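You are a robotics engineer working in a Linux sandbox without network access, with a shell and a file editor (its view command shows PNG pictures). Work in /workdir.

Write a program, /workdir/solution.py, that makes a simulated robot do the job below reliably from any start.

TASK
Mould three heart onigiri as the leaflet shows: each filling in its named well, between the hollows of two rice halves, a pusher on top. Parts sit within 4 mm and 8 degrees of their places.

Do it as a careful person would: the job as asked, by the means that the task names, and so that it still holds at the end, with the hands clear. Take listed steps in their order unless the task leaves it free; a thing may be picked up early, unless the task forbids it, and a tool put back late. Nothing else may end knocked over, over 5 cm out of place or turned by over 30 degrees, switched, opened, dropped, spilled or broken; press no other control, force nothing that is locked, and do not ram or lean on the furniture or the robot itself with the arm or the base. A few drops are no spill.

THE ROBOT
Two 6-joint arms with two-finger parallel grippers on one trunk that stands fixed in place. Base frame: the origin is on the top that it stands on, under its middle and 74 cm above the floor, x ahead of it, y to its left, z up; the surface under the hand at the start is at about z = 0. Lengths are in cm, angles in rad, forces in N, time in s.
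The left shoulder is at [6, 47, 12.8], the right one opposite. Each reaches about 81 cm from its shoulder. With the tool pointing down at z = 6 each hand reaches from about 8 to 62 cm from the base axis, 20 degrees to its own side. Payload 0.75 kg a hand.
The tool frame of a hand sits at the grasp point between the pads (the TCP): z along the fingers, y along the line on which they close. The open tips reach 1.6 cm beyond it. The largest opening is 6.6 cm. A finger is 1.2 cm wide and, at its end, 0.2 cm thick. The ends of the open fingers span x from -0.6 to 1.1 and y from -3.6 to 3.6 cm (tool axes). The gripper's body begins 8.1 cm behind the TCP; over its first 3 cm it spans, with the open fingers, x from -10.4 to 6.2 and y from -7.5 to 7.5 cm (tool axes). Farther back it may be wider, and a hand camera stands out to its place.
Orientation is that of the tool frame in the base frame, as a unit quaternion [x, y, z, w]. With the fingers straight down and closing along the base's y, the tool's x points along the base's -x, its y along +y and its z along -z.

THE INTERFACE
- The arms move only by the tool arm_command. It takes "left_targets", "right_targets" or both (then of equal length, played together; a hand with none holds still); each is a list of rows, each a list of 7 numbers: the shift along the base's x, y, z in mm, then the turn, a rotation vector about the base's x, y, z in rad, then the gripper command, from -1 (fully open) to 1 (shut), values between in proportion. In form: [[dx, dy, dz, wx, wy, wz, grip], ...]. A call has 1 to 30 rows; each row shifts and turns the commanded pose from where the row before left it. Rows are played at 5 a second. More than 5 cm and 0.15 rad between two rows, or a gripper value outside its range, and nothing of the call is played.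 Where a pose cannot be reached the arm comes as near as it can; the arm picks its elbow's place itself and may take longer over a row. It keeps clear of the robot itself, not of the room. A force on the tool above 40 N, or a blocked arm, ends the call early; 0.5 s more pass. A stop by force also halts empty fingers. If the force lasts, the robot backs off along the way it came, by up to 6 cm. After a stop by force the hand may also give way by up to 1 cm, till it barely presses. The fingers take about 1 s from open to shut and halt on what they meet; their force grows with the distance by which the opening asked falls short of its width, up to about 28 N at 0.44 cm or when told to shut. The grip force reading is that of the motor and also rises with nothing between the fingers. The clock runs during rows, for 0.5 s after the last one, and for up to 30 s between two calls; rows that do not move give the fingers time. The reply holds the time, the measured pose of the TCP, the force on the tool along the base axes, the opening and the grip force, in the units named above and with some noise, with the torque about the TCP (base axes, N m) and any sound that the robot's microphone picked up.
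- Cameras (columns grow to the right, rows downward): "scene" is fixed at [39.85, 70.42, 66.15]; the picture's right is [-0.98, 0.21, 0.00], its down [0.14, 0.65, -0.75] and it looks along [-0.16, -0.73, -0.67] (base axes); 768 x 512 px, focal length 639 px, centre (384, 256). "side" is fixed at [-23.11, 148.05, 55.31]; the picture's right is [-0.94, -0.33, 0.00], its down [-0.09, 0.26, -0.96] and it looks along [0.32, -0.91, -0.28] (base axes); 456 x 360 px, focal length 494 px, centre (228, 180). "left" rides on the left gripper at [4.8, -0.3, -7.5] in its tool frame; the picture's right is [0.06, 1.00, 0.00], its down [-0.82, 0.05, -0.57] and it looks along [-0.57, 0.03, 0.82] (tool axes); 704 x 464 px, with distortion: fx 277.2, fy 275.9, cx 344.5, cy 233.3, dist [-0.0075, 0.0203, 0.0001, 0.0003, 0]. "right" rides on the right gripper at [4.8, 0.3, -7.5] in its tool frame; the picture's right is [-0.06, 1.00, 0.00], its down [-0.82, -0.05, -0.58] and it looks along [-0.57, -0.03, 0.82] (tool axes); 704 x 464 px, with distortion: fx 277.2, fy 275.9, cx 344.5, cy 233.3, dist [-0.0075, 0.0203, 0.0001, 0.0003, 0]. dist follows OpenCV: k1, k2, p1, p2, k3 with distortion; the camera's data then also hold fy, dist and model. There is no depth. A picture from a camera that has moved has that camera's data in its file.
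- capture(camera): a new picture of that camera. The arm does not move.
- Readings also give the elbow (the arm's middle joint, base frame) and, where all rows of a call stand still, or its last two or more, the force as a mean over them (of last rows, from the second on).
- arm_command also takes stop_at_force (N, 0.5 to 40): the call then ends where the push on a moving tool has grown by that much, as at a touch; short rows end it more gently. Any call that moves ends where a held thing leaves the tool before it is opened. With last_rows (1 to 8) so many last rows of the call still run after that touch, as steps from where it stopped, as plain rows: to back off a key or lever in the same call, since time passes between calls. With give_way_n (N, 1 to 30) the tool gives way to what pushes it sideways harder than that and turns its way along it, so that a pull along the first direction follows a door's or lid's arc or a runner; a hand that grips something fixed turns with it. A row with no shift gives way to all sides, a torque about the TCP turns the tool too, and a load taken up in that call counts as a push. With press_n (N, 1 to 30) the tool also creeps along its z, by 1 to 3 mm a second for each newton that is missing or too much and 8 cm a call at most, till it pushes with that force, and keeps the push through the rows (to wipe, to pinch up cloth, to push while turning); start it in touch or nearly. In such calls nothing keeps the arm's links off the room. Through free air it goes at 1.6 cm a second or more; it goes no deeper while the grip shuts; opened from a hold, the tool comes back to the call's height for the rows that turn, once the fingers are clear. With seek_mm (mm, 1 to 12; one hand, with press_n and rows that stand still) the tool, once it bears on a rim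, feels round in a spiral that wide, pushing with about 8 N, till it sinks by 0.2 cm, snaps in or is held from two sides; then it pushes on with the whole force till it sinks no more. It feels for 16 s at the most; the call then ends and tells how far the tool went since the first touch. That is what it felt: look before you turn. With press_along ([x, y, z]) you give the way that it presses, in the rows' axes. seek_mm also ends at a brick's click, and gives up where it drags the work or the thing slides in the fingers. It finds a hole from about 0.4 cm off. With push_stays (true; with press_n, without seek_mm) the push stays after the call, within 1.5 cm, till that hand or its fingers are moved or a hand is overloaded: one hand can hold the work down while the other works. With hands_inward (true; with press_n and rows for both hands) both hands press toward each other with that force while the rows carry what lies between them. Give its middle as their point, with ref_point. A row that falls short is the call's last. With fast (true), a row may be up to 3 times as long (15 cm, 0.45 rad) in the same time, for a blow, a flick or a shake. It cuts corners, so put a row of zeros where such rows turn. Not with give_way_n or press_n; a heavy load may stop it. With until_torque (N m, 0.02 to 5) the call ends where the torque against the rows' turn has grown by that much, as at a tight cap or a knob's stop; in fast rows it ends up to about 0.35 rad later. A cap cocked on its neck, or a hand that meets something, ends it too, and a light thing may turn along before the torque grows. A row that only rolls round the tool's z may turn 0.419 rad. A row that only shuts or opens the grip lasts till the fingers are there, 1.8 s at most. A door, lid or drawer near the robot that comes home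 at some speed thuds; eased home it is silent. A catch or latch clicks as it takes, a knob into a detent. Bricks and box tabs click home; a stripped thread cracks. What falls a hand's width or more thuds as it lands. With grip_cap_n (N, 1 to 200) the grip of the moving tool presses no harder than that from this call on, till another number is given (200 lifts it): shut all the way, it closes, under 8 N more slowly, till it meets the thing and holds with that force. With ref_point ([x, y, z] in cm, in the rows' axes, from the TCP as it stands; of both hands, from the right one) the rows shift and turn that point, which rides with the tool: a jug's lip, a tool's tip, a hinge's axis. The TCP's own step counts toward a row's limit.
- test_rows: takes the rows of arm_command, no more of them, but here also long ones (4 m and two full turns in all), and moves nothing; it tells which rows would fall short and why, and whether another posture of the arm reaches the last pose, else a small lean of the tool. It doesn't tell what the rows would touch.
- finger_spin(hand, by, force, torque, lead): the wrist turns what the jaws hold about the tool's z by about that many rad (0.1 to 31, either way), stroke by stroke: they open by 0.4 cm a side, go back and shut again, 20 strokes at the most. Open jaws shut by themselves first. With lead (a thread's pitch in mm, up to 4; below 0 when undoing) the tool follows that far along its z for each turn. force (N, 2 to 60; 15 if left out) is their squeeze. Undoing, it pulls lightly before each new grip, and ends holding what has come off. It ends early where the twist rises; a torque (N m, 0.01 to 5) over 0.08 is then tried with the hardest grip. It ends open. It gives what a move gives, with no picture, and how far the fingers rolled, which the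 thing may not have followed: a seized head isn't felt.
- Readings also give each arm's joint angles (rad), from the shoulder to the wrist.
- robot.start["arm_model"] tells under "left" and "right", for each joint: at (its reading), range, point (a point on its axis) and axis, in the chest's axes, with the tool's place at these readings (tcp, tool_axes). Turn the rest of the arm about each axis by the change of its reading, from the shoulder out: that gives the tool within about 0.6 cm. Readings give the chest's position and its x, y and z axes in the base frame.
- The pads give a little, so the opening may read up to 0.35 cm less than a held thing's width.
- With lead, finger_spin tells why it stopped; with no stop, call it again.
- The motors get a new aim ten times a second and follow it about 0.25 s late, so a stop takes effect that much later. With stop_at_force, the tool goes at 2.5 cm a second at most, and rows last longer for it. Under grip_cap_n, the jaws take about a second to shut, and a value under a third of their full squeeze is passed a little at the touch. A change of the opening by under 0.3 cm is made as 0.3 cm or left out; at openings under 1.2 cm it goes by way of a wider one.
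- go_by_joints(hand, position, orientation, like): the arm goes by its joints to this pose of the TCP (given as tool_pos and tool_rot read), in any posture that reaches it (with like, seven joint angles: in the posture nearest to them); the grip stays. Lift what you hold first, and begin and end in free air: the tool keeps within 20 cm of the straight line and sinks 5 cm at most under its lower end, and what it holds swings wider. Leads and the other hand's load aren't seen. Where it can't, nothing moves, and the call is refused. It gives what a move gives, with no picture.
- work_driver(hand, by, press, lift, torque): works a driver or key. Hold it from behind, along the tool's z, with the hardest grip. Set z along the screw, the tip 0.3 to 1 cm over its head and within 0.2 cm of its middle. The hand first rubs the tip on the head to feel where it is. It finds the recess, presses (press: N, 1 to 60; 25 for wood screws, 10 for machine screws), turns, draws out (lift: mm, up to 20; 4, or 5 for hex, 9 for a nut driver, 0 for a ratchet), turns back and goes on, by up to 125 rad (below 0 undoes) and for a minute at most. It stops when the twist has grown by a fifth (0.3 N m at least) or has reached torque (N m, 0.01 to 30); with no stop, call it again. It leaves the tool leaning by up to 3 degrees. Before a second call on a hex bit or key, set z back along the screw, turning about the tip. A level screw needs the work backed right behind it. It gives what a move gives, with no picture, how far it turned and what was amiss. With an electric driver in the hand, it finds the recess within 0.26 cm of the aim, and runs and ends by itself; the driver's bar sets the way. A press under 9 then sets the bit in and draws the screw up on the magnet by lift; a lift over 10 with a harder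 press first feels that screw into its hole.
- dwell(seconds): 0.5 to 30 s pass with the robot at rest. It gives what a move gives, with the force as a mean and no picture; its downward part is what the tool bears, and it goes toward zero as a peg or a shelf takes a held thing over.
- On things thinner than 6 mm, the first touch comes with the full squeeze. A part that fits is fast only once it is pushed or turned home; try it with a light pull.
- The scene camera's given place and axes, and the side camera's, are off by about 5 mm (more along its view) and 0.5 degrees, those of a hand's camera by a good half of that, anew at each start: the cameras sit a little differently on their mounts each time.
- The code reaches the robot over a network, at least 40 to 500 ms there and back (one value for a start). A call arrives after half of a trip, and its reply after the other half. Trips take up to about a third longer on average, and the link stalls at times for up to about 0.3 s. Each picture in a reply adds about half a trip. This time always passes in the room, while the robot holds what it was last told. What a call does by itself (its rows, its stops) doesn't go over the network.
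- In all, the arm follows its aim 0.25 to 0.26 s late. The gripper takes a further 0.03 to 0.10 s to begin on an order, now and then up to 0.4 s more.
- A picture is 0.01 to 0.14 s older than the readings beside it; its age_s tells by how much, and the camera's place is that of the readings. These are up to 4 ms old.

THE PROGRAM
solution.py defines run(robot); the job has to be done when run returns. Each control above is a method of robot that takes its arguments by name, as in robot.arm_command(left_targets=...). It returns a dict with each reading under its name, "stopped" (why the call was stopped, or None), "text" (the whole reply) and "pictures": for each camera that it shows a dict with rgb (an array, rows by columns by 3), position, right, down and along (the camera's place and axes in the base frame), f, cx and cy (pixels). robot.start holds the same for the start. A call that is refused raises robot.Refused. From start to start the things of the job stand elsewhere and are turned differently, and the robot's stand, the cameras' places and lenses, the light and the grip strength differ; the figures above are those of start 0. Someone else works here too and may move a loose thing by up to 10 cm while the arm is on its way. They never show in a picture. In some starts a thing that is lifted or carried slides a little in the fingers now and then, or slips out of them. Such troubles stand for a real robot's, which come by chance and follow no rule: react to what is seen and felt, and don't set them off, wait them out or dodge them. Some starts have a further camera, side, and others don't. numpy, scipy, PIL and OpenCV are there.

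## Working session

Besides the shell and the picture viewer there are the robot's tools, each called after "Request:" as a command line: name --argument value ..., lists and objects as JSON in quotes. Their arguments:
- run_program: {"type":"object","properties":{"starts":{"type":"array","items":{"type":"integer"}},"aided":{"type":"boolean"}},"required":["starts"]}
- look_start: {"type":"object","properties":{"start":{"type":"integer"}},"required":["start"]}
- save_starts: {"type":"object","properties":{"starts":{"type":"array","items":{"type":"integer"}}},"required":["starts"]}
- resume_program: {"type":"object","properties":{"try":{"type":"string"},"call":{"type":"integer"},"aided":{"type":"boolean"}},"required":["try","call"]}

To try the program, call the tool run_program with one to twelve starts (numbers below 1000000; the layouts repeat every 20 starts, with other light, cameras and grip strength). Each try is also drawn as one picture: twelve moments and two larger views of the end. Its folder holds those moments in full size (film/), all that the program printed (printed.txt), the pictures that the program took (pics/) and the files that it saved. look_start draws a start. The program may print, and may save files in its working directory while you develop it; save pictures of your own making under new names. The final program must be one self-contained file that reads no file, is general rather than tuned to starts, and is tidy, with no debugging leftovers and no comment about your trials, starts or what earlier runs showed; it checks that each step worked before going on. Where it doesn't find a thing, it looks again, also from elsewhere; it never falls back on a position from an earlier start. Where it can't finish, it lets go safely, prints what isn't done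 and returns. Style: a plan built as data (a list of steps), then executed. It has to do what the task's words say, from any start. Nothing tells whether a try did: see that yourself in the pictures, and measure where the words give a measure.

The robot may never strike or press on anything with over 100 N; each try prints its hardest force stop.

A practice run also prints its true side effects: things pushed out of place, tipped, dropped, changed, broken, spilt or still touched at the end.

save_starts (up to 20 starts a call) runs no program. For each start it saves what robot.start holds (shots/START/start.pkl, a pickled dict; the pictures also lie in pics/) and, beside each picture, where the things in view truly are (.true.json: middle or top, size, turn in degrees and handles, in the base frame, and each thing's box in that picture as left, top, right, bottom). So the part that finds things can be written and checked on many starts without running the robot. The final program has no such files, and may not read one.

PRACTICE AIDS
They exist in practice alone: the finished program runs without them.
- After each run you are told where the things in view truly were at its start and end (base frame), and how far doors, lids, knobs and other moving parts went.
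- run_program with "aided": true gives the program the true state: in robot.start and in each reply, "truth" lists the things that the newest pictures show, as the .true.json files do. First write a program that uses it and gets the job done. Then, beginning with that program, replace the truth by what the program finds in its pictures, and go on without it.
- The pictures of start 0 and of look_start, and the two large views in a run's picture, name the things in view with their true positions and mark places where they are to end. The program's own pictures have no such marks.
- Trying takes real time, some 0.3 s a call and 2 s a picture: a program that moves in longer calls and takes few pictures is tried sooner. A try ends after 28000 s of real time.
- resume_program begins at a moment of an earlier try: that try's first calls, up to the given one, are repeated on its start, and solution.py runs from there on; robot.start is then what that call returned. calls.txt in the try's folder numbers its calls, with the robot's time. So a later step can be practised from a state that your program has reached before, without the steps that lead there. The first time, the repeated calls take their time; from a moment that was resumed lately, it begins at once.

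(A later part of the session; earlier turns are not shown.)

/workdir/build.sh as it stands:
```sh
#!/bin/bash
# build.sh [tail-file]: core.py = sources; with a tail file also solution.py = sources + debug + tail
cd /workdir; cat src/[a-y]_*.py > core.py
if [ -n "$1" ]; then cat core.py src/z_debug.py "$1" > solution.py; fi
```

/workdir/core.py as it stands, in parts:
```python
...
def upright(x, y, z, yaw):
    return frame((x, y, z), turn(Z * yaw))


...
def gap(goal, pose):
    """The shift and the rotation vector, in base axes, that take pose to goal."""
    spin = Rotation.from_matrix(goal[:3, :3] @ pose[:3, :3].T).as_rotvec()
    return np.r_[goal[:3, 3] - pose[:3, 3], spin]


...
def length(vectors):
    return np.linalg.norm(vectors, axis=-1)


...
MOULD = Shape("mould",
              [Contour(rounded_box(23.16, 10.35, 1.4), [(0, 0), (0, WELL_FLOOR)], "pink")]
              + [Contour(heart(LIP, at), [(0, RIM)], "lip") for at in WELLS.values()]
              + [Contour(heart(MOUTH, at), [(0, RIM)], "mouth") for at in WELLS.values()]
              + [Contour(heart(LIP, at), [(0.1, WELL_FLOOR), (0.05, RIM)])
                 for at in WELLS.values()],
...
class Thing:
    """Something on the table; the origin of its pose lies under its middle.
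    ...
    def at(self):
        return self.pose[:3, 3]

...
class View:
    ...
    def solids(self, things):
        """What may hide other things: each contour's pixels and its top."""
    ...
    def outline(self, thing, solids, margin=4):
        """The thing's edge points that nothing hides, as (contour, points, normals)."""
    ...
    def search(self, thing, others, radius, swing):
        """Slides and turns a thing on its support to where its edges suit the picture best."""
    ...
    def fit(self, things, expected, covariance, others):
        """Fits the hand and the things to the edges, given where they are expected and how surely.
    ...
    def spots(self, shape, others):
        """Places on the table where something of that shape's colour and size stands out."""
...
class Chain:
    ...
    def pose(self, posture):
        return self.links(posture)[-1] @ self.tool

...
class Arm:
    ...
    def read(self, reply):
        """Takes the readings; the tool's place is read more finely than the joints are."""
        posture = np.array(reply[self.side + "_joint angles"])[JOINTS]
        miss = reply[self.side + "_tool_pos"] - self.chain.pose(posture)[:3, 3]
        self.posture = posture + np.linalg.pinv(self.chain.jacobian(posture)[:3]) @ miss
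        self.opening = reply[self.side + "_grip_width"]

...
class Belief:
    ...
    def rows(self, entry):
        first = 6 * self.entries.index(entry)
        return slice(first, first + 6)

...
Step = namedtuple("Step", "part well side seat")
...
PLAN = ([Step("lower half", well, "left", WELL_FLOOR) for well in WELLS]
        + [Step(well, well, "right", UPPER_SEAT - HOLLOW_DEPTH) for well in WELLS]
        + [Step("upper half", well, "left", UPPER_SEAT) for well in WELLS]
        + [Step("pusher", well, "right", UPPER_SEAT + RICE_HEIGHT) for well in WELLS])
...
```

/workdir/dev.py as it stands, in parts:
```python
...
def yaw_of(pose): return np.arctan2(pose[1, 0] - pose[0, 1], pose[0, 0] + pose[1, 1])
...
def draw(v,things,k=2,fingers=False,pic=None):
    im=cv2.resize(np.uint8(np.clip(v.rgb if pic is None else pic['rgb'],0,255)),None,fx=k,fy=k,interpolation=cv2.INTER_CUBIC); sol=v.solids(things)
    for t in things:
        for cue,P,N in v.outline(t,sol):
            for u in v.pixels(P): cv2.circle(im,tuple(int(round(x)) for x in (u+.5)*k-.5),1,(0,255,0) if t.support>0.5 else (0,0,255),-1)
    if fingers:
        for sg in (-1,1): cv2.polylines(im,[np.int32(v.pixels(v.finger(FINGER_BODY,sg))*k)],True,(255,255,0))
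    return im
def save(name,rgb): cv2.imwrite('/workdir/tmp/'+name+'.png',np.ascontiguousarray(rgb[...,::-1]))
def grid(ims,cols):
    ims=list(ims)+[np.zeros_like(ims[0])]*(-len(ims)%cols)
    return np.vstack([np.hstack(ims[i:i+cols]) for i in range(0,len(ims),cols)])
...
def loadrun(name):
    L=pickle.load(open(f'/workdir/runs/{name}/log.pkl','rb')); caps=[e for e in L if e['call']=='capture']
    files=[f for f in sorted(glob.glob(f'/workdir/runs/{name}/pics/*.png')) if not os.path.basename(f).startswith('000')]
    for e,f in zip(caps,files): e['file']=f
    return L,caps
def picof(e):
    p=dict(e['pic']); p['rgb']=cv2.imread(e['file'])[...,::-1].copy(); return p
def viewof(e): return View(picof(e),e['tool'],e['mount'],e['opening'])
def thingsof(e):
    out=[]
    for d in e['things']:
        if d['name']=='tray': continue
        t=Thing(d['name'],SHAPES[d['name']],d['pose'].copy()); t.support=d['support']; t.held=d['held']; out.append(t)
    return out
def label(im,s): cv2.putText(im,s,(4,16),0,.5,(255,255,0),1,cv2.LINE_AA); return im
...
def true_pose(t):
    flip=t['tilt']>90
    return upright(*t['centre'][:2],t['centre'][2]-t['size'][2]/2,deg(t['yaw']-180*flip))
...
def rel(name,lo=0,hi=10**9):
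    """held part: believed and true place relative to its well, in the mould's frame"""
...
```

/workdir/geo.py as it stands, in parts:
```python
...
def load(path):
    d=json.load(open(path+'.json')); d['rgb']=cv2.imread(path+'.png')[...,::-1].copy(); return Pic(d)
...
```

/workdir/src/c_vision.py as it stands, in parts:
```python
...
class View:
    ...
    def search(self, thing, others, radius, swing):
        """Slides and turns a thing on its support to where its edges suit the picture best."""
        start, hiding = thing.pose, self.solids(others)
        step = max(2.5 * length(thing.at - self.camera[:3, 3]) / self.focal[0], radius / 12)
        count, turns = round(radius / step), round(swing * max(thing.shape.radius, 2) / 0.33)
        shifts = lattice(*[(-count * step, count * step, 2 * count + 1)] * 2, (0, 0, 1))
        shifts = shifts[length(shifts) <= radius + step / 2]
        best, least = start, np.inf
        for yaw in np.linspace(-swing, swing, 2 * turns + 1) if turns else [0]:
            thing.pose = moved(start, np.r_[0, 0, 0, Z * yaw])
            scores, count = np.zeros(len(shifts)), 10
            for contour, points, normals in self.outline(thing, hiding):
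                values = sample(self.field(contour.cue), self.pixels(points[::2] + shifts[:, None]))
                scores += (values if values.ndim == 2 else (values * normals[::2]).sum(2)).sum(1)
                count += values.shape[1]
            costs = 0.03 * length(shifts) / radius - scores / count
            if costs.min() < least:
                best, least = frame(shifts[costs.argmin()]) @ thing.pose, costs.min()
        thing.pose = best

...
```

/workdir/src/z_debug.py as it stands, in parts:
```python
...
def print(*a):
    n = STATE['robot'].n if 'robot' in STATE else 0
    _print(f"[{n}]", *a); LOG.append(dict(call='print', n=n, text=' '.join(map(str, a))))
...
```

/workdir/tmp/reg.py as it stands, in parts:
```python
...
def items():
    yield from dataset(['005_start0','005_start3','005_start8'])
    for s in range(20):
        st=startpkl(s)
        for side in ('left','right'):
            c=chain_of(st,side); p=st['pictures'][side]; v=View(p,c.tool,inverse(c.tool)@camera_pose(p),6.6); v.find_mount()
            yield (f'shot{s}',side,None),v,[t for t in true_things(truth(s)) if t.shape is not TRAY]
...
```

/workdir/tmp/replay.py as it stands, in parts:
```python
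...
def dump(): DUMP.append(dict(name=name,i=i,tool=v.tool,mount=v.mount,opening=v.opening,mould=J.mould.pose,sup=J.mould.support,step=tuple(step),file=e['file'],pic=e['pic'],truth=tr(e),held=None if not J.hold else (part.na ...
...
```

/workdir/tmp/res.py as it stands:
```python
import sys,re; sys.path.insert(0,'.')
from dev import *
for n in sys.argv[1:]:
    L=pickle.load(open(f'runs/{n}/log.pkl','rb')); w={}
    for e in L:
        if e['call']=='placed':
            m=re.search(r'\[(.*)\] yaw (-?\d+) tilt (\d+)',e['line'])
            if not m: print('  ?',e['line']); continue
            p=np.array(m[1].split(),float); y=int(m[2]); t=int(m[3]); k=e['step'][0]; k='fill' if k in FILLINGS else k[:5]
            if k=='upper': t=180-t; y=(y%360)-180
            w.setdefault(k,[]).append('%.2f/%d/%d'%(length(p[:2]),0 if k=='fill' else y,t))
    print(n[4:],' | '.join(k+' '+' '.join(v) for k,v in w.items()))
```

Request:
run_program --starts '[80,81,84,88,93,96,97,86]' --aided true

```text
start 80: the program ran to its end; ended at 1098 s after 570 calls; force stops 0; side effects: none; picture: runs/011_start80/film.png
truly, at the start (base frame, cm): triple heart mould middle [28.9, -2.5, 2.6], turned -70.0 degrees; rice heart half middle [25.5, 20.7, 1.2], turned -90.0 degrees; rice heart half middle [26.2, 30.3, 1.2], turned 81.0 degrees; plum filling middle [35.4, -22.7, 1.2], turned -90.0 degrees; heart pusher middle [27.1, -32.5, 2.2], turned -96.0 degrees; rice heart half middle [33.8, 20.1, 1.2], turned -99.0 degrees; rice heart half middle [34.5, 29.6, 1.2], turned 88.0 degrees; salmon filling middle [42.4, -22.7, 1.2], turned -90.0 degrees; heart pusher middle [35.4, -32.5, 2.2], turned -87.0 degrees; rice heart half middle [42.1, 19.4, 1.2], turned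 -92.0 degrees; rice heart half middle [42.8, 29.0, 1.2], turned 90.0 degrees; kelp filling middle [28.4, -22.7, 1.2], turned -90.0 degrees; heart pusher middle [43.7, -32.5, 2.2], turned -83.0 degrees; teal filling tray middle [35.4, -28.5, 0.7], turned -90.0 degrees; black rice tray middle [34.2, 24.8, 0.7], turned -94.0 degrees; onigiri leaflet middle [60.6, -1.5, 13.3], turned -91.0 degrees
truly, at the end (base frame, cm): triple heart mould middle [28.9, -2.5, 2.6], turned -70.0 degrees; rice heart half middle [27.1, 4.6, 1.8], turned -73.0 degrees; rice heart half middle [27.1, 4.6, 3.4], turned 110.0 degrees; plum filling middle [27.2, 4.7, 2.5], turned -56.0 degrees; heart pusher middle [27.2, 4.6, 6.0], turned -70.0 degrees; rice heart half middle [29.6, -2.3, 1.8], turned -71.0 degrees; rice heart half middle [29.5, -2.2, 3.4], turned 110.0 degrees; salmon filling middle [29.7, -2.4, 2.5], turned -11.0 degrees; heart pusher middle [29.6, -2.2, 6.0], turned -72.0 degrees; rice heart half middle [32.1, -9.1, 1.8], turned -70.0 degrees; rice heart half middle [32.1, -9.2, 3.4], turned 110.0 degrees; kelp filling middle [32.0, -9.3, 2.5], turned -84.0 degrees; heart pusher middle [43.5, -32.4, 2.2], turned -83.0 degrees; napkin middle [31.2, 45.6, 2.3], its own corners [[32.0, 44.0, 0.1], [40.3, 47.2, 0.2], [25.2, 47.5, 5.3], [21.7, 49.9, 0.1]], 15% lying open; teal filling tray middle [35.4, -28.5, 0.7], turned -90.0 degrees; black rice tray middle [34.2, 24.8, 0.7], turned -94.0 degrees
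[117] TEST wrong belief plum 1.5 cm -4 deg
[119] the plum is not where it was
[282] TEST hand-over upper half kelp
[333] TEST hand-over pusher plum
[448] TEST wrong belief mould 1.8 cm -3 deg
[450] the mould is not where it was
[478] the mould is not to be found
[496] the mould is not to be found
[514] the mould is not to be found
[532] the mould is not to be found
[550] the mould is not to be found
[568] the mould is not to be found
[568] the pusher in the kelp well is absent
[570] not done: pusher into the kelp well
[570] real 3513 sim 1097

start 81: the program ran to its end; ended at 726 s after 487 calls; force stops 0; side effects: none; picture: runs/011_start81/film.png
truly, at the start (base frame, cm): triple heart mould middle [32.5, 0.9, 2.6], turned -150.0 degrees; rice heart half middle [24.9, 20.3, 1.2], turned -83.0 degrees; rice heart half middle [24.4, 29.9, 1.2], turned 88.0 degrees; plum filling middle [35.1, -23.4, 1.2], turned -93.0 degrees; heart pusher middle [26.3, -32.8, 2.2], turned -99.0 degrees; rice heart half middle [33.2, 20.8, 1.2], turned -92.0 degrees; rice heart half middle [32.7, 30.4, 1.2], turned 95.0 degrees; salmon filling middle [42.1, -23.8, 1.2], turned -93.0 degrees; heart pusher middle [34.5, -33.2, 2.2], turned -90.0 degrees; rice heart half middle [41.5, 21.2, 1.2], turned -85.0 degrees; rice heart half middle [41.0, 30.8, 1.2], turned 97.0 degrees; kelp filling middle [28.1, -23.1, 1.2], turned -93.0 degrees; heart pusher middle [42.8, -33.6, 2.2], turned -86.0 degrees; black rice tray middle [33.0, 25.6, 0.7], turned -87.0 degrees; teal filling tray middle [34.8, -29.2, 0.7], turned -93.0 degrees; onigiri leaflet middle [60.6, -5.5, 13.3], turned -89.0 degrees
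truly, at the end (base frame, cm): triple heart mould middle [32.6, 0.9, 2.6], turned -150.0 degrees; rice heart half middle [26.5, -3.4, 1.8], turned -149.0 degrees; rice heart half middle [26.6, -3.4, 3.4], turned 29.0 degrees; heart pusher middle [33.0, 0.2, 6.0], turned -151.0 degrees; rice heart half middle [32.9, 0.3, 1.8], turned -150.0 degrees; rice heart half middle [33.0, 0.4, 3.4], turned 29.0 degrees; salmon filling middle [33.1, 0.4, 2.5], turned -39.0 degrees; heart pusher middle [26.5, -3.6, 6.0], turned -149.0 degrees; rice heart half middle [39.3, 3.9, 1.8], turned -149.0 degrees; rice heart half middle [39.4, 3.9, 3.4], turned 30.0 degrees; kelp filling middle [26.5, -3.5, 2.5], turned -61.0 degrees; heart pusher middle [39.3, 3.8, 6.0], turned -151.0 degrees; napkin middle [31.1, 45.6, 2.3], its own corners [[32.0, 44.0, 0.1], [40.3, 47.2, 0.2], [25.2, 47.5, 5.3], [21.7, 49.9, 0.1]], 15% lying open; teal filling tray middle [34.8, -29.2, 0.7], turned -93.0 degrees; black rice tray middle [33.0, 25.6, 0.7], turned -87.0 degrees
[45] TEST wrong belief lower half 1.3 cm 5 deg
[47] the lower half is not where it was
[58] the lower half is not where it was
[91] TEST hand-over lower half kelp
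[160] TEST wrong belief mould 0.5 cm 0 deg
[176] TEST hand-over salmon salmon
[272]    slid [-0.06  0.    0.24]
[370]    slid [-0.03  0.    0.18]
[373]    slid [0.   0.   0.12]
[427]    slid [-0.06  0.    0.33]
[429]    slid [-0.03  0.    0.21]
[437]    slid [-0.15  0.    0.12]
[441]    slid [0. 0. 0.]
[487] real 2340 sim 726

start 84: the program ran to its end; ended at 912 s after 507 calls; force stops 0; side effects: none; picture: runs/011_start84/film.png
truly, at the start (base frame, cm): triple heart mould middle [28.7, -2.3, 2.6], turned 42.0 degrees; rice heart half middle [25.0, 20.2, 1.2], turned -87.0 degrees; rice heart half middle [25.2, 29.8, 1.2], turned 84.0 degrees; plum filling middle [34.4, -23.4, 1.2], turned -88.0 degrees; heart pusher middle [26.5, -33.4, 2.2], turned -94.0 degrees; rice heart half middle [33.3, 20.1, 1.2], turned -96.0 degrees; rice heart half middle [33.5, 29.6, 1.2], turned 91.0 degrees; salmon filling middle [41.4, -23.1, 1.2], turned -88.0 degrees; heart pusher middle [34.7, -33.2, 2.2], turned -85.0 degrees; rice heart half middle [41.6, 19.9, 1.2], turned -89.0 degrees; rice heart half middle [41.8, 29.5, 1.2], turned 93.0 degrees; kelp filling middle [27.4, -23.6, 1.2], turned -88.0 degrees; heart pusher middle [43.0, -32.9, 2.2], turned -81.0 degrees; teal filling tray middle [34.6, -29.2, 0.7], turned -88.0 degrees; black rice tray middle [33.5, 24.9, 0.7], turned -91.0 degrees; onigiri leaflet middle [61.4, -1.4, 13.3], turned -89.0 degrees
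truly, at the end (base frame, cm): triple heart mould middle [28.7, -2.2, 2.6], turned 42.0 degrees; rice heart half middle [22.8, -6.7, 1.8], turned 43.0 degrees; rice heart half middle [22.8, -6.5, 3.4], turned -138.0 degrees; heart pusher middle [33.6, 3.4, 6.0], turned 43.0 degrees; rice heart half middle [28.2, -1.7, 1.8], turned 42.0 degrees; rice heart half middle [28.2, -1.7, 3.4], turned -137.0 degrees; salmon filling middle [28.2, -1.7, 2.5], turned -58.0 degrees; heart pusher middle [28.1, -1.6, 6.0], turned 43.0 degrees; rice heart half middle [33.6, 3.3, 1.8], turned 43.0 degrees; rice heart half middle [33.7, 3.4, 3.4], turned -136.0 degrees; heart pusher middle [22.7, -6.7, 6.0], turned 42.0 degrees; napkin middle [31.2, 45.6, 2.3], its own corners [[32.0, 44.0, 0.1], [40.3, 47.2, 0.2], [25.2, 47.5, 5.3], [21.7, 49.9, 0.1]], 15% lying open; teal filling tray middle [34.6, -29.2, 0.7], turned -88.0 degrees; black rice tray middle [33.5, 24.9, 0.7], turned -91.0 degrees
[67] TEST hand-over lower half kelp
[153]    slid [-0.03  0.    0.15]
[175] TEST wrong belief mould 2.1 cm -11 deg
[177] the mould is not where it was
[192] t=289 salmon>salmon h270 t15 absent | [0.03 0.04 1.8 ] yaw 0 tilt 0
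[300] TEST wrong belief upper half 2.5 cm 11 deg
[302] the upper half is not where it was
[389] TEST hand-over pusher plum
[507] real 2985 sim 912

start 88: the program ran to its end; ended at 794 s after 492 calls; force stops 0; side effects: none; picture: runs/011_start88/film.png
truly, at the start (base frame, cm): triple heart mould middle [31.2, -3.5, 2.6], turned 170.0 degrees; rice heart half middle [25.9, 20.5, 1.2], turned -89.0 degrees; rice heart half middle [26.3, 30.1, 1.2], turned 82.0 degrees; plum filling middle [34.6, -24.4, 1.2], turned -89.0 degrees; heart pusher middle [26.4, -34.3, 2.2], turned -95.0 degrees; rice heart half middle [34.2, 20.1, 1.2], turned -98.0 degrees; rice heart half middle [34.6, 29.7, 1.2], turned 89.0 degrees; salmon filling middle [41.6, -24.3, 1.2], turned -89.0 degrees; heart pusher middle [34.7, -34.2, 2.2], turned -86.0 degrees; rice heart half middle [42.4, 19.7, 1.2], turned -91.0 degrees; rice heart half middle [42.9, 29.3, 1.2], turned 91.0 degrees; kelp filling middle [27.6, -24.5, 1.2], turned -89.0 degrees; heart pusher middle [43.0, -34.1, 2.2], turned -82.0 degrees; teal filling tray middle [34.7, -30.2, 0.7], turned -89.0 degrees; black rice tray middle [34.4, 24.9, 0.7], turned -93.0 degrees; onigiri leaflet middle [61.1, -3.6, 13.3], turned -90.0 degrees
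truly, at the end (base frame, cm): triple heart mould middle [31.2, -3.5, 2.6], turned 170.0 degrees; rice heart half middle [23.9, -2.9, 1.8], turned 169.0 degrees; rice heart half middle [23.7, -3.0, 3.4], turned -11.0 degrees; heart pusher middle [38.3, -5.6, 6.0], turned 170.0 degrees; rice heart half middle [31.1, -4.3, 3.4], turned -8.0 degrees; heart pusher middle [31.1, -4.2, 6.0], turned 170.0 degrees; rice heart half middle [38.3, -5.5, 1.8], turned 170.0 degrees; rice heart half middle [38.4, -5.6, 3.4], turned -9.0 degrees; heart pusher middle [23.8, -2.8, 6.0], turned 170.0 degrees; napkin middle [31.2, 45.6, 2.3], its own corners [[32.0, 44.0, 0.1], [40.3, 47.2, 0.2], [25.2, 47.5, 5.3], [21.7, 49.9, 0.1]], 15% lying open; teal filling tray middle [34.7, -30.2, 0.7], turned -89.0 degrees; black rice tray middle [34.4, 24.9, 0.7], turned -93.0 degrees
[36] TEST hand-over lower half salmon
[104] the lower half is not where it was
[331] TEST hand-over upper half kelp
[405] TEST wrong belief mould 0.5 cm 2 deg
[423] TEST wrong belief pusher 2.0 cm 8 deg
[425] the pusher is not where it was
[492] real 2605 sim 794

start 93: the program ran to its end; ended at 739 s after 487 calls; force stops 0; side effects: none; picture: runs/011_start93/film.png
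truly, at the start (base frame, cm): triple heart mould middle [29.9, -1.9, 2.6], turned -178.0 degrees; rice heart half middle [27.1, 19.7, 1.2], turned -86.0 degrees; rice heart half middle [27.1, 29.3, 1.2], turned 85.0 degrees; plum filling middle [33.4, -24.1, 1.2], turned -102.0 degrees; heart pusher middle [26.1, -32.7, 2.2], turned -93.0 degrees; rice heart half middle [35.4, 19.7, 1.2], turned -95.0 degrees; rice heart half middle [35.4, 29.3, 1.2], turned 92.0 degrees; salmon filling middle [40.9, -22.1, 1.2], turned -87.0 degrees; heart pusher middle [34.7, -34.0, 2.2], turned 94.0 degrees; rice heart half middle [43.7, 19.7, 1.2], turned -88.0 degrees; rice heart half middle [43.7, 29.3, 1.2], turned 94.0 degrees; kelp filling middle [26.9, -22.9, 1.2], turned -87.0 degrees; heart pusher middle [42.6, -31.9, 2.2], turned -80.0 degrees; black rice tray middle [35.4, 24.5, 0.7], turned -90.0 degrees; teal filling tray middle [34.2, -28.3, 0.7], turned -87.0 degrees; onigiri leaflet middle [61.4, -2.6, 13.3], turned -90.0 degrees
truly, at the end (base frame, cm): triple heart mould middle [29.9, -1.9, 2.6], turned -178.0 degrees; rice heart half middle [22.5, -2.9, 1.8], turned -178.0 degrees; rice heart half middle [22.4, -2.9, 3.4], turned 3.0 degrees; plum filling middle [37.3, -2.4, 2.5], turned -83.0 degrees; heart pusher middle [30.0, -2.7, 6.0], turned -178.0 degrees; rice heart half middle [30.0, -2.6, 1.8], turned -177.0 degrees; rice heart half middle [30.0, -2.7, 3.4], turned 3.0 degrees; heart pusher middle [37.3, -2.5, 6.0], turned -178.0 degrees; rice heart half middle [37.3, -2.4, 1.8], turned -178.0 degrees; kelp filling middle [22.4, -2.8, 2.5], turned -69.0 degrees; heart pusher middle [22.6, -2.9, 6.0], turned -177.0 degrees; napkin middle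 [31.2, 45.6, 2.3], its own corners [[32.0, 44.0, 0.1], [40.3, 47.2, 0.2], [25.2, 47.5, 5.3], [21.7, 49.9, 0.1]], 15% lying open; teal filling tray middle [34.2, -28.3, 0.7], turned -87.0 degrees; black rice tray middle [35.4, 24.5, 0.7], turned -90.0 degrees
[149] TEST hand-over salmon salmon
[315] TEST hand-over upper half kelp
[317] TEST wrong belief upper half 0.8 cm -0 deg
[319] the upper half is not where it was
[407] TEST wrong belief mould 2.4 cm -2 deg
[409] the mould is not where it was
[424] t=587 pusher>salmon h330 t5 absent | [-0.07  0.06  3.4 ] yaw -179 tilt 180
[452]    slid [0.03 0.   0.12]
[454]    slid [0. 0. 0.]
[487] real 2444 sim 739

start 96: the program ran to its end; ended at 920 s after 570 calls; force stops 0; side effects: none; picture: runs/011_start96/film.png
truly, at the start (base frame, cm): triple heart mould middle [36.4, -6.2, 2.6], turned -78.0 degrees; rice heart half middle [27.1, 14.7, 1.2], turned -86.0 degrees; rice heart half middle [27.1, 24.3, 1.2], turned 85.0 degrees; plum filling middle [32.9, -27.7, 1.2], turned -84.0 degrees; heart pusher middle [25.6, -38.2, 2.2], turned -90.0 degrees; rice heart half middle [35.4, 14.7, 1.2], turned -95.0 degrees; rice heart half middle [35.4, 24.3, 1.2], turned 92.0 degrees; salmon filling middle [39.9, -27.0, 1.2], turned -84.0 degrees; heart pusher middle [33.8, -37.4, 2.2], turned -81.0 degrees; rice heart half middle [43.7, 14.7, 1.2], turned -88.0 degrees; rice heart half middle [43.7, 24.3, 1.2], turned 94.0 degrees; kelp filling middle [25.9, -28.3, 1.2], turned -84.0 degrees; heart pusher middle [42.1, -36.6, 2.2], turned -77.0 degrees; black rice tray middle [35.4, 19.5, 0.7], turned -90.0 degrees; onigiri leaflet middle [61.7, -5.6, 13.3], turned -89.0 degrees; teal filling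 tray middle [33.5, -33.4, 0.7], turned -84.0 degrees
truly, at the end (base frame, cm): triple heart mould middle [36.4, -6.2, 2.6], turned -78.0 degrees; rice heart half middle [35.5, 1.3, 1.8], turned -79.0 degrees; rice heart half middle [38.6, -13.2, 3.4], turned 102.0 degrees; plum filling middle [35.6, 1.2, 2.5], turned -54.0 degrees; heart pusher middle [35.6, 1.2, 6.0], turned -78.0 degrees; rice heart half middle [35.6, 1.2, 3.4], turned 102.0 degrees; salmon filling middle [37.1, -6.1, 2.5], turned -62.0 degrees; heart pusher middle [37.2, -5.9, 6.0], turned -79.0 degrees; rice heart half middle [37.2, -6.1, 3.4], turned 101.0 degrees; kelp filling middle [38.8, -13.3, 2.5], turned -70.0 degrees; heart pusher middle [38.7, -13.3, 6.0], turned -78.0 degrees; napkin middle [31.1, 40.6, 2.3], its own corners [[32.0, 39.0, 0.1], [40.3, 42.2, 0.2], [25.2, 42.5, 5.3], [21.7, 44.9, 0.1]], 15% lying open; teal filling tray middle [33.5, -33.4, 0.7], turned -84.0 degrees; black rice tray middle [35.4, 19.5, 0.7], turned -90.0 degrees
[154] TEST wrong belief salmon 0.4 cm -1 deg
[280] TEST hand-over upper half kelp
[347] TEST hand-over pusher plum
[456] TEST wrong belief mould 1.2 cm 5 deg
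[458] the mould is not where it was
[486] the mould is not to be found
[504] the mould is not to be found
[522] the mould is not to be found
[534] t=631 pusher>kelp h345 t5 absent | [-0.09 -0.05  3.4 ] yaw -180 tilt 180
[570] real 2878 sim 920

start 97: the program ran to its end; ended at 661 s after 497 calls; force stops 0; side effects: none; picture: runs/011_start97/film.png
truly, at the start (base frame, cm): triple heart mould middle [36.9, -2.5, 2.6], turned -89.0 degrees; rice heart half middle [26.0, 20.0, 1.2], turned -83.0 degrees; rice heart half middle [25.4, 29.5, 1.2], turned 88.0 degrees; plum filling middle [33.5, -22.6, 1.2], turned -87.0 degrees; heart pusher middle [25.8, -32.9, 2.2], turned -93.0 degrees; rice heart half middle [34.3, 20.5, 1.2], turned -92.0 degrees; rice heart half middle [33.7, 30.0, 1.2], turned 95.0 degrees; salmon filling middle [40.5, -22.2, 1.2], turned -87.0 degrees; heart pusher middle [34.6, -29.9, 2.2], turned -105.0 degrees; rice heart half middle [42.6, 21.0, 1.2], turned -85.0 degrees; rice heart half middle [42.0, 30.5, 1.2], turned 97.0 degrees; kelp filling middle [26.5, -23.0, 1.2], turned -87.0 degrees; heart pusher middle [42.3, -31.9, 2.2], turned -80.0 degrees; black rice tray middle [34.0, 25.2, 0.7], turned -87.0 degrees; teal filling tray middle [33.8, -28.4, 0.7], turned -87.0 degrees; onigiri leaflet middle [61.0, 2.4, 13.3], turned -92.0 degrees
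truly, at the end (base frame, cm): triple heart mould middle [36.9, -2.5, 2.6], turned -89.0 degrees; rice heart half middle [37.5, 5.0, 1.8], turned -90.0 degrees; rice heart half middle [37.4, 4.9, 3.4], turned 91.0 degrees; heart pusher middle [37.6, 4.9, 6.0], turned -89.0 degrees; rice heart half middle [37.9, -9.8, 3.4], turned 90.0 degrees; heart pusher middle [37.6, -2.5, 6.0], turned -89.0 degrees; rice heart half middle [37.5, -2.5, 1.8], turned -90.0 degrees; rice heart half middle [37.7, -2.4, 3.4], turned 93.0 degrees; heart pusher middle [37.8, -9.8, 6.0], turned -88.0 degrees; napkin middle [31.2, 45.6, 2.2], its own corners [[32.0, 44.0, 0.1], [40.3, 47.2, 0.2], [25.4, 48.1, 4.7], [21.7, 49.9, 0.1]], 15% lying open; teal filling tray middle [33.8, -28.4, 0.7], turned -87.0 degrees; black rice tray middle [34.0, 25.2, 0.7], turned -87.0 degrees
[9] the lower half is not where it was
[76] TEST hand-over lower half kelp
[78] TEST wrong belief lower half 0.4 cm 2 deg
[176] TEST hand-over salmon salmon
[278] TEST wrong belief mould 0.9 cm -2 deg
[280] the mould is not where it was
[295] t=348 upper half>plum h-48 t5 absent | [0.   0.08 2.5 ] yaw 149 tilt 0
[497] real 2207 sim 661

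start 86: the program ran to its end; ended at 818 s after 512 calls; force stops 0; side effects: none; picture: runs/011_start86/film.png
truly, at the start (base frame, cm): triple heart mould middle [28.7, -2.5, 2.6], turned -96.0 degrees; rice heart half middle [25.4, 18.9, 1.2], turned -74.0 degrees; rice heart half middle [23.5, 28.3, 1.2], turned 97.0 degrees; plum filling middle [35.4, -22.7, 1.2], turned -90.0 degrees; heart pusher middle [27.1, -32.5, 2.2], turned -96.0 degrees; rice heart half middle [33.5, 20.6, 1.2], turned -83.0 degrees; rice heart half middle [31.6, 30.0, 1.2], turned 104.0 degrees; salmon filling middle [42.4, -22.7, 1.2], turned -90.0 degrees; heart pusher middle [35.4, -32.5, 2.2], turned -87.0 degrees; rice heart half middle [41.7, 22.3, 1.2], turned -76.0 degrees; rice heart half middle [39.7, 31.7, 1.2], turned 106.0 degrees; kelp filling middle [28.4, -22.7, 1.2], turned -90.0 degrees; heart pusher middle [43.7, -32.5, 2.2], turned -83.0 degrees; teal filling tray middle [35.4, -28.5, 0.7], turned -90.0 degrees; black rice tray middle [32.6, 25.3, 0.7], turned -78.0 degrees; onigiri leaflet middle [60.5, -2.2, 13.3], turned -91.0 degrees
truly, at the end (base frame, cm): triple heart mould middle [28.6, -2.5, 2.6], turned -96.0 degrees; rice heart half middle [29.3, -2.7, 1.8], turned -96.0 degrees; rice heart half middle [30.2, 4.8, 3.4], turned 85.0 degrees; heart pusher middle [30.1, 4.8, 6.0], turned -92.0 degrees; rice heart half middle [30.2, 4.8, 1.8], turned -95.0 degrees; rice heart half middle [29.4, -2.7, 3.4], turned 84.0 degrees; salmon filling middle [29.4, -2.6, 2.5], turned -31.0 degrees; heart pusher middle [29.3, -2.6, 6.0], turned -96.0 degrees; rice heart half middle [28.6, -9.9, 1.8], turned -98.0 degrees; rice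 heart half middle [28.7, -10.0, 3.4], turned 85.0 degrees; heart pusher middle [28.7, -10.0, 6.0], turned -95.0 degrees; napkin middle [31.1, 45.6, 2.3], its own corners [[32.0, 44.0, 0.1], [40.3, 47.2, 0.2], [25.2, 47.5, 5.3], [21.7, 49.9, 0.1]], 15% lying open; teal filling tray middle [35.4, -28.5, 0.7], turned -90.0 degrees; black rice tray middle [32.6, 25.3, 0.7], turned -78.0 degrees
[19]    slid [0.12 0.   0.12]
[21]    slid [0.06 0.   0.24]
[24]    slid [0.09 0.   0.15]
[29]    slid [0.06 0.   0.21]
[120] TEST hand-over plum plum
[186] TEST wrong belief salmon 1.4 cm -1 deg
[188] the salmon is not where it was
[280] TEST wrong belief mould 1.5 cm 6 deg
[282] the mould is not where it was
[295] t=438 upper half>plum h-132 t5 absent | [-0.02 -0.12  2.5 ] yaw 77 tilt 0
[358] TEST hand-over upper half kelp
[512] real 2600 sim 818
```

```bash
cd /workdir && python3 tmp/res.py $(ls runs | grep 011_) | cut -c1-330; cat > tmp/redisc.py <<'E'
import sys; sys.path.insert(0,'.')
from dev import *
name,lo,hi=sys.argv[1],int(sys.argv[2]),int(sys.argv[3])
L,caps=loadrun(name); ims=[]
for i,e in enumerate(caps):
    if not (lo<=e['n']<=hi and 'survey' in e['where']): continue
    v=viewof(e); others=[t for t in thingsof(e) if t.shape is not MOULD and t.at[2]<0.9]; out=[]; ths=[]
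    for x,y,_ in v.spots(MOULD,others):
        t=Thing('mould',MOULD,upright(x,y,0,0)); v.search(t,others,6,np.pi); v.outline(t,v.solids(others)); sh=t.shown; tool=v.tool
        v.fit([t],[t.pose],np.diag(np.r_[np.zeros(6),1.5,1.5,0,0,0,.2])**2,others); v.tool=tool
        out.append('spot %.1f %.1f -> %s %.0f shown %.2f sup %.2f'%(x,y,t.at[:2],np.degrees(yaw_of(t.pose)),sh,t.support)); ths.append(t)
    print(i,e['n'],e['tool'][:3,3],out); ims.append(label(draw(v,ths,1,False,picof(e)),str(i)))
save('v',grid(ims[:4],2))
E
python3 tmp/redisc.py 011_start96 458 486; python3 tmp/redisc.py 011_start80 450 478
```

```text
start80 lower 0.10/-3/0 0.10/-3/0 0.05/-1/0 0.09/0/0 0.09/0/0 | fill 0.17/0/0 0.18/0/0 0.18/0/0 0.17/0/0 | upper 0.10/0/0 0.11/0/0 0.11/0/0 0.03/0/0 | pushe 0.17/0/0 0.17/0/0 0.04/-2/0 0.04/-2/0
start81 lower 0.09/0/0 0.18/0/0 0.09/1/0 0.09/1/0 | fill 0.06/0/0 0.06/0/0 0.06/0/0 0.09/0/0 0.09/0/0 | upper 0.15/0/0 0.09/0/0 0.04/-1/0 0.04/-1/0 | pushe 0.17/-1/0 0.06/-1/0 0.06/-1/0 0.17/1/0 0.17/1/0
start84 lower 0.09/0/0 0.09/0/0 0.05/0/0 0.05/0/0 0.14/0/0 | fill 0.01/0/0 0.01/0/0 0.05/0/0 0.12/0/0 0.14/0/0 0.14/0/0 | upper 0.13/0/0 0.06/1/0 0.10/2/0 0.10/2/0 | pushe 0.11/0/0 0.11/1/0 0.11/1/0 0.14/1/0
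start86 lower 0.04/1/0 0.04/1/0 0.19/0/0 0.07/-2/0 0.07/-2/0 | fill 0.12/0/0 0.12/0/0 0.05/0/0 0.10/0/0 0.10/0/0 | upper 0.12/-103/180 0.09/1/0 0.14/0/0 0.14/0/0 0.15/1/0 | pushe 0.04/4/0 0.05/0/0 0.15/1/0 0.15/1/0
start88 lower 0.05/0/0 0.04/-1/0 0.12/-1/0 | fill 0.05/0/0 0.05/0/0 0.07/0/0 0.07/0/0 0.10/0/0 0.10/0/0 | upper 0.10/1/0 0.10/1/0 0.07/2/0 0.07/2/0 0.10/-1/0 | pushe 0.09/0/0 0.04/0/0 0.15/0/0 0.15/0/0
start93 lower 0.09/0/0 0.09/0/0 0.09/1/0 0.04/0/0 | fill 0.01/0/0 0.01/0/0 0.13/0/0 0.13/0/0 0.18/0/0 0.18/0/0 | upper 0.01/2/0 0.09/1/0 0.09/1/0 0.14/1/0 | pushe 0.11/0/0 0.11/0/0 0.09/-179/180 0.09/0/0 0.06/1/0
start96 lower 0.15/-1/0 0.15/0/0 0.08/-1/0 0.08/-1/0 | fill 0.24/0/0 0.06/0/0 0.14/0/0 0.14/0/0 | upper 0.01/0/0 0.01/0/0 0.09/-1/0 0.09/-1/0 0.10/0/0 0.10/0/0 | pushe 0.01/0/0 0.01/0/0 0.16/-1/0 0.10/-180/180 0.04/0/0
start97 lower 0.10/-1/0 0.15/-1/0 0.15/-1/0 0.07/-1/0 | fill 0.08/0/0 0.08/0/0 0.12/0/0 0.04/0/0 | upper 0.08/-31/180 0.12/0/0 0.11/3/0 0.11/3/0 0.15/-1/0 0.15/-1/0 | pushe 0.08/0/0 0.05/0/0 0.05/0/0 0.09/1/0 0.09/1/0
152 470 [32.37 -4.38 23.79] ['spot 36.5 -9.8 -> [36.97 -9.83] 102 shown 0.98 sup 0.34']
153 472 [ 33.94 -19.99  24.51] ['spot 35.5 -8.1 -> [ 37.   -10.05] 102 shown 0.98 sup 0.37']
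154 474 [ 33.62 -35.77  23.87] ['spot 38.5 -13.8 -> [ 39.06 -11.6 ] 75 shown 0.34 sup 0.25']
155 476 [ 24.22 -28.07  24.21] ['spot 37.0 -6.7 -> [36.35 -6.33] -78 shown 0.42 sup 0.63']
156 478 [ 42.14 -27.83  23.52] ['spot 38.2 -7.1 -> [36.31 -6.32] -78 shown 0.46 sup 0.72']
157 480 [ 33.59 -48.05  23.96] []
158 482 [24.   -9.7  23.92] ['spot 34.8 -2.7 -> [35.49 -2.7 ] 102 shown 0.70 sup 0.28']
159 484 [ 41.94 -10.1   24.27] ['spot 38.5 -8.4 -> [37.11 -9.78] 102 shown 1.00 sup 0.30']
160 486 [32.04  6.26 23.76] ['spot 36.0 -6.3 -> [35.44 -2.47] 101 shown 1.00 sup 0.33']
153 462 [32.02 -4.04 24.04] ['spot 30.5 -4.7 -> [29.78 -5.84] 111 shown 1.00 sup 0.31']
154 464 [ 33.91 -20.14  24.43] ['spot 29.8 -4.2 -> [29.21 -4.59] -70 shown 0.74 sup 0.40']
155 466 [ 33.72 -36.05  24.04] []
156 468 [ 23.98 -28.03  24.09] ['spot 31.0 -10.3 -> [29.76 -5.97] 109 shown 0.44 sup 0.36']
157 470 [ 42.28 -27.69  23.28] ['spot 32.2 -10.7 -> [30.93 -9.36] -72 shown 0.57 sup 0.32']
158 472 [ 33.73 -47.9   24.08] []
159 474 [24.36 -9.79 23.72] ['spot 28.8 -5.1 -> [29.68 -5.98] 110 shown 0.89 sup 0.36']
160 476 [ 41.87 -10.02  23.92] ['spot 31.5 -3.8 -> [30.98 -3.77] -65 shown 0.98 sup 0.24']
161 478 [31.78  5.92 23.95] ['spot 30.5 -1.6 -> [29.67 -5.87] 110 shown 1.00 sup 0.24']
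```

View /workdir/tmp/v.png

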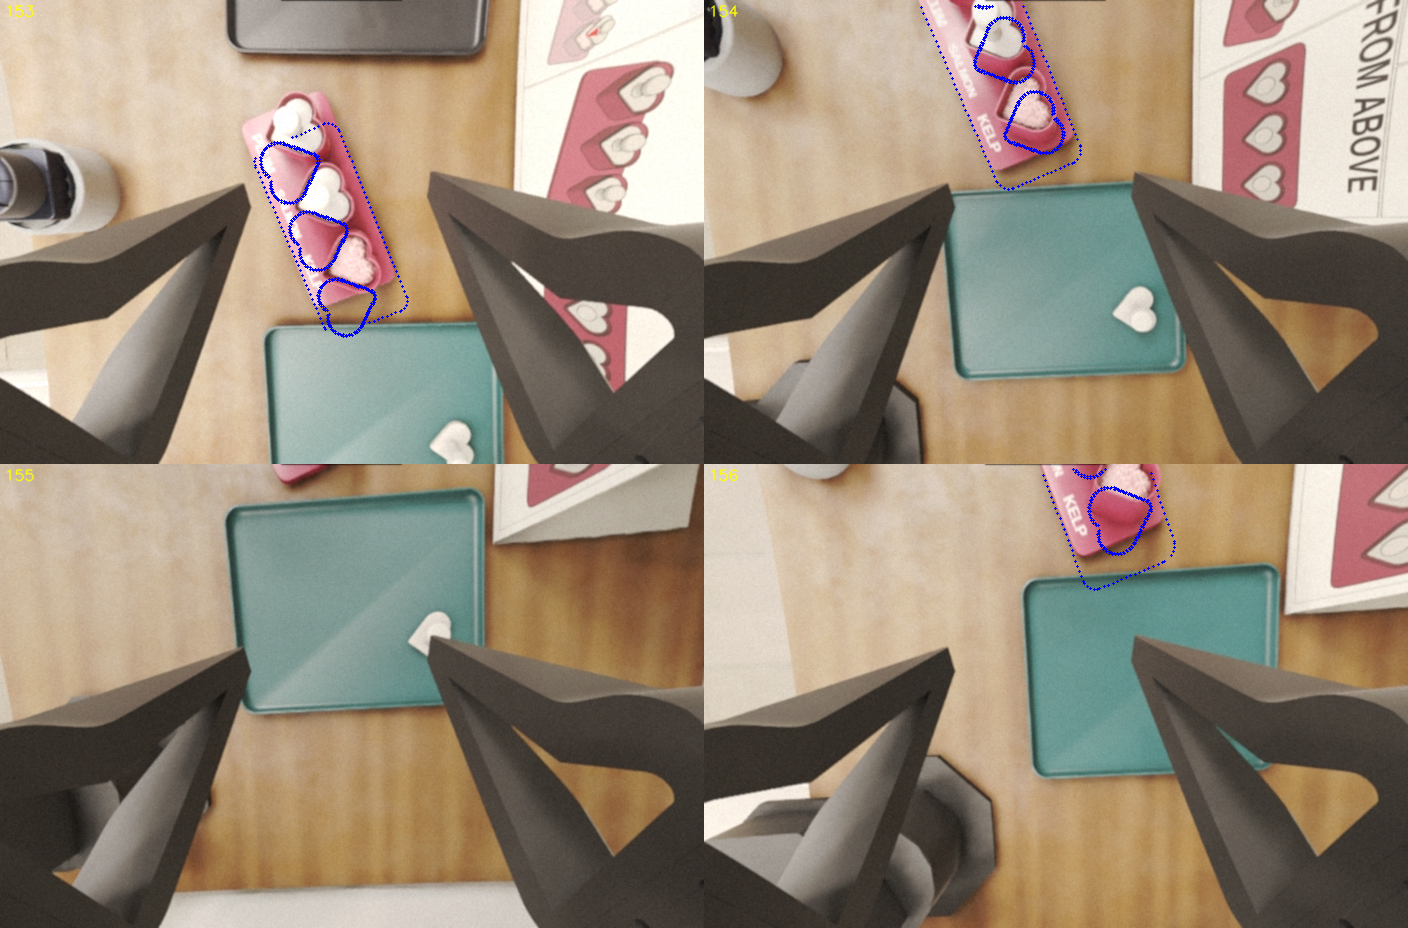

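```bash
cd /workdir && cat > tmp/redisc2.py <<'E'
import sys; sys.path.insert(0,'.')
from dev import *
from copy import copy
C=MOULD.contours
def only(*cues): return MOULD._replace(contours=[c for c in C if c.cue in cues or c.cue is None])
def finish(v,t,others):
    t=Thing('mould',MOULD,t.pose); tool=v.tool
    v.search(t,others,1.5,0.1); v.outline(t,v.solids(others)); sh=t.shown
    v.fit([t],[t.pose],np.diag(np.r_[np.zeros(6),1.5,1.5,0,0,0,.2])**2,others); v.tool=tool; t.shown=sh
    return t
def plain(shape):
    def f(v,x,y,others):
        t=Thing('mould',shape,upright(x,y,0,0)); v.search(t,others,6,np.pi); return finish(v,t,others)
    return f
def flip(shape):
    def f(v,x,y,others):
        t=Thing('mould',shape,upright(x,y,0,0)); v.search(t,others,6,np.pi/2); c=[]
        for k in (0,np.pi):
            u=Thing('mould',MOULD,t.pose@upright(0,0,0,k)); tool=v.tool; v.outline(u,v.solids(others)); sh=u.shown
            v.fit([u],[u.pose],np.diag(np.r_[np.zeros(6),1.5,1.5,0,0,0,.2])**2,others); v.tool=tool; u.shown=sh; c.append(u)
        return max(c,key=lambda t:t.support)
    return f
W=MOULD._replace(contours=[C[0]]+[c for c in C if c.cue!='mouth'])
V=dict(now=plain(MOULD),nomouth=plain(only('pink','lip')),plate=flip(only('pink')))
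part=int(sys.argv[1]); rows=[]
for d in sorted(glob.glob('runs/01[01]_*'))[part::2]:
    name=os.path.basename(d); L,caps=loadrun(name); seen=set()
    for i,e in enumerate(caps):
        if 'survey' not in e['where'] or abs(e['tool'][1,3])>22: continue
        done=PLAN.index(Step(*e['step'])); key=(done//3,done>9,e['side'],tuple(np.round(e['tool'][:2,3]/5)))
        if key in seen or (done<6 and '011' in name): continue
        seen.add(key); T=[t for t in e['r']['truth'] if 'mould' in t['name']]
        if not T: continue
        P=true_pose(T[0]); v=viewof(e)
        if done==0 and abs(e['tool'][1,3])<10: v.tool=e['before']['tool']
        others=[t for t in thingsof(e) if t.shape is not MOULD and t.at[2]<0.9 and done>0]; S=v.spots(MOULD,others); r={}
        for k,f in V.items():
            r[k]='-'
            for x,y,_ in S:
                t=f(v,x,y,others)
                if t.shown>0.5 and t.support>0.5:
                    g=gap(t.pose,P); r[k]='ok' if abs(g[5])<0.2 and length(g[:2])<3.5 else 'WRONG'; break
        rows.append((done//3+(done>9),abs(e['tool'][1,3])<12,r)); pickle.dump(rows,open(f'tmp/rd{part}.pkl','wb'))
E
export OMP_NUM_THREADS=1; (timeout 560 python3 tmp/redisc2.py 0 & timeout 560 python3 tmp/redisc2.py 1; wait); cat > tmp/rdsum.py <<'E'
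import pickle,collections
R=pickle.load(open('tmp/rd0.pkl','rb'))+pickle.load(open('tmp/rd1.pkl','rb'))
for key in sorted({r[:2] for r in R}):
    print(key,{k:dict(collections.Counter(r[2][k] for r in R if r[:2]==key)) for k in R[0][2]})
E
python3 tmp/rdsum.py
```

```text
(0, np.False_) {'now': {'-': 8, 'ok': 4}, 'nomouth': {'-': 8, 'ok': 4}, 'plate': {'-': 8, 'ok': 4}}
(0, np.True_) {'now': {'-': 2, 'ok': 10}, 'nomouth': {'-': 2, 'ok': 10}, 'plate': {'-': 2, 'ok': 10}}
(1, np.False_) {'now': {'ok': 10, '-': 2}, 'nomouth': {'ok': 10, '-': 2}, 'plate': {'ok': 10, '-': 2}}
(1, np.True_) {'now': {'ok': 12}, 'nomouth': {'ok': 12}, 'plate': {'ok': 12}}
(2, np.False_) {'now': {'ok': 4, '-': 5}, 'nomouth': {'ok': 4, '-': 5}, 'plate': {'ok': 4, '-': 5}}
(2, np.True_) {'now': {'ok': 8, '-': 1}, 'nomouth': {'ok': 9}, 'plate': {'ok': 9}}
(3, np.False_) {'now': {'-': 2, 'ok': 1}, 'nomouth': {'-': 2, 'ok': 1}, 'plate': {'-': 2, 'ok': 1}}
(3, np.True_) {'now': {'ok': 1, '-': 2}, 'nomouth': {'ok': 3}, 'plate': {'ok': 3}}
(4, np.False_) {'now': {'-': 2, 'ok': 2}, 'nomouth': {'ok': 4}, 'plate': {'ok': 4}}
(4, np.True_) {'now': {'-': 11}, 'nomouth': {'ok': 10, '-': 1}, 'plate': {'ok': 10, '-': 1}}
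```

```bash
cd /workdir && python3 - <<'E'
def sub(f,a,b):
    s=open(f).read(); assert s.count(a)==1,(f,a,s.count(a)); open(f,'w').write(s.replace(a,b))
sub('src/c_vision.py','''            for contour, points, normals in self.outline(thing, hiding):
                values''','''            for contour, points, normals in self.outline(thing, hiding):
                if contour.cue == "mouth":  # seen coarsely, it is dark only in an empty well
                    continue
                values''')
E
./build.sh; python3 - <<'E'
from dev import *
out=[]
for d in sorted(glob.glob('runs/009_*')+glob.glob('runs/01[01]_*')):
    L,caps=loadrun(os.path.basename(d))
    i=[k for k,e in enumerate(caps) if any(t['name']=='mould' for t in e['things'])][0]
    m=[(t['support'],t['shown'],k) for k,e in enumerate(caps) if ('place' in e['where'] or 'seating' in e['where']) for t in e['things'] if t['name']=='mould' and t['shown']>0.12]
    out.append('%s:%d/%.2f/%.2f'%(d[14:],i,[t['support'] for t in caps[i]['things'] if t['name']=='mould'][0],min(m)[0]))
print(' '.join(out))
for name in ('011_start81','011_start86','010_start78'):
    L,caps=loadrun(name); ns={e['n'] for e in L if e['call']=='print' and 'slid' in e['text']}
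    for r in rel(name):
        e=caps[r['i']]
        if any(0<=e['n']-n<14 for n in ns): print(name,e['n'],r['step'][:2],'est',r['est'],'true',r['true'],'last' if r['last'] else '')
E
```

```text
40:0/0.85/0.74 41:0/0.88/0.52 42:0/0.93/0.68 46:0/0.86/0.64 48:0/0.82/0.54 49:0/0.94/0.66 51:0/0.90/0.62 52:0/0.90/0.67 54:0/0.80/0.63 55:0/0.87/0.69 56:0/0.99/0.67 57:0/0.99/0.67 63:0/0.91/0.66 64:0/0.81/0.69 65:0/0.86/0.70 67:0/0.98/0.66 68:0/0.84/0.54 69:0/0.90/0.69 70:0/0.88/0.56 72:0/0.92/0.70 73:0/0.90/0.58 76:0/0.93/0.72 78:0/0.92/0.71 79:0/0.92/0.72 80:0/0.89/0.15 81:0/0.87/0.59 84:0/0.78/0.16 86:0/0.87/0.19 88:0/0.84/0.53 93:0/0.86/0.08 96:0/0.99/0.44 97:0/0.98/0.32
011_start81 272 ('kelp', 'kelp') est [-0.05 -0.02  3.2 ] true [ 0.04 -0.07  3.45] last
011_start81 370 ('upper half', 'kelp') est [0.03 0.1  5.41] true [0.06 0.15 5.45] 
011_start81 373 ('upper half', 'kelp') est [-0.05  0.01  5.47] true [-0.04 -0.02  5.45] last
011_start81 427 ('pusher', 'salmon') est [ 2.61  4.25 11.59] true [ 2.68  4.29 11.75] 
011_start81 429 ('pusher', 'salmon') est [-0.19 -0.18  9.17] true [-0.15 -0.2   9.25] 
011_start81 432 ('pusher', 'salmon') est [-0.03 -0.07  7.42] true [ 0.04 -0.08  7.45] 
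011_start81 437 ('pusher', 'salmon') est [-0.07 -0.04  6.11] true [-0.1  -0.11  6.15] 
011_start81 441 ('pusher', 'salmon') est [-0.05 -0.09  6.3 ] true [ 0.04 -0.08  6.15] 
011_start81 444 ('pusher', 'salmon') est [-0.01  0.04  6.13] true [0.   0.06 6.05] last
011_start86 19 ('lower half', 'plum') est [ 3.4  -3.45 10.86] true [ 3.45 -3.47 10.75] 
011_start86 21 ('lower half', 'plum') est [ 0.1  -0.1   7.18] true [ 0.08 -0.11  7.15] 
011_start86 24 ('lower half', 'plum') est [0.08 0.   6.49] true [ 0.07 -0.01  6.35] 
011_start86 29 ('lower half', 'plum') est [0.17 0.   5.41] true [0.17 0.   5.35] 
011_start86 33 ('lower half', 'plum') est [-0.01 -0.08  5.26] true [-0.02 -0.12  5.25] last
010_start78 203 ('kelp', 'kelp') est [ 0.04 -0.03  3.21] true [ 0.11 -0.15  3.15] 
010_start78 205 ('kelp', 'kelp') est [-0.09  0.05  3.4 ] true [ 0.01 -0.05  3.45] last
```

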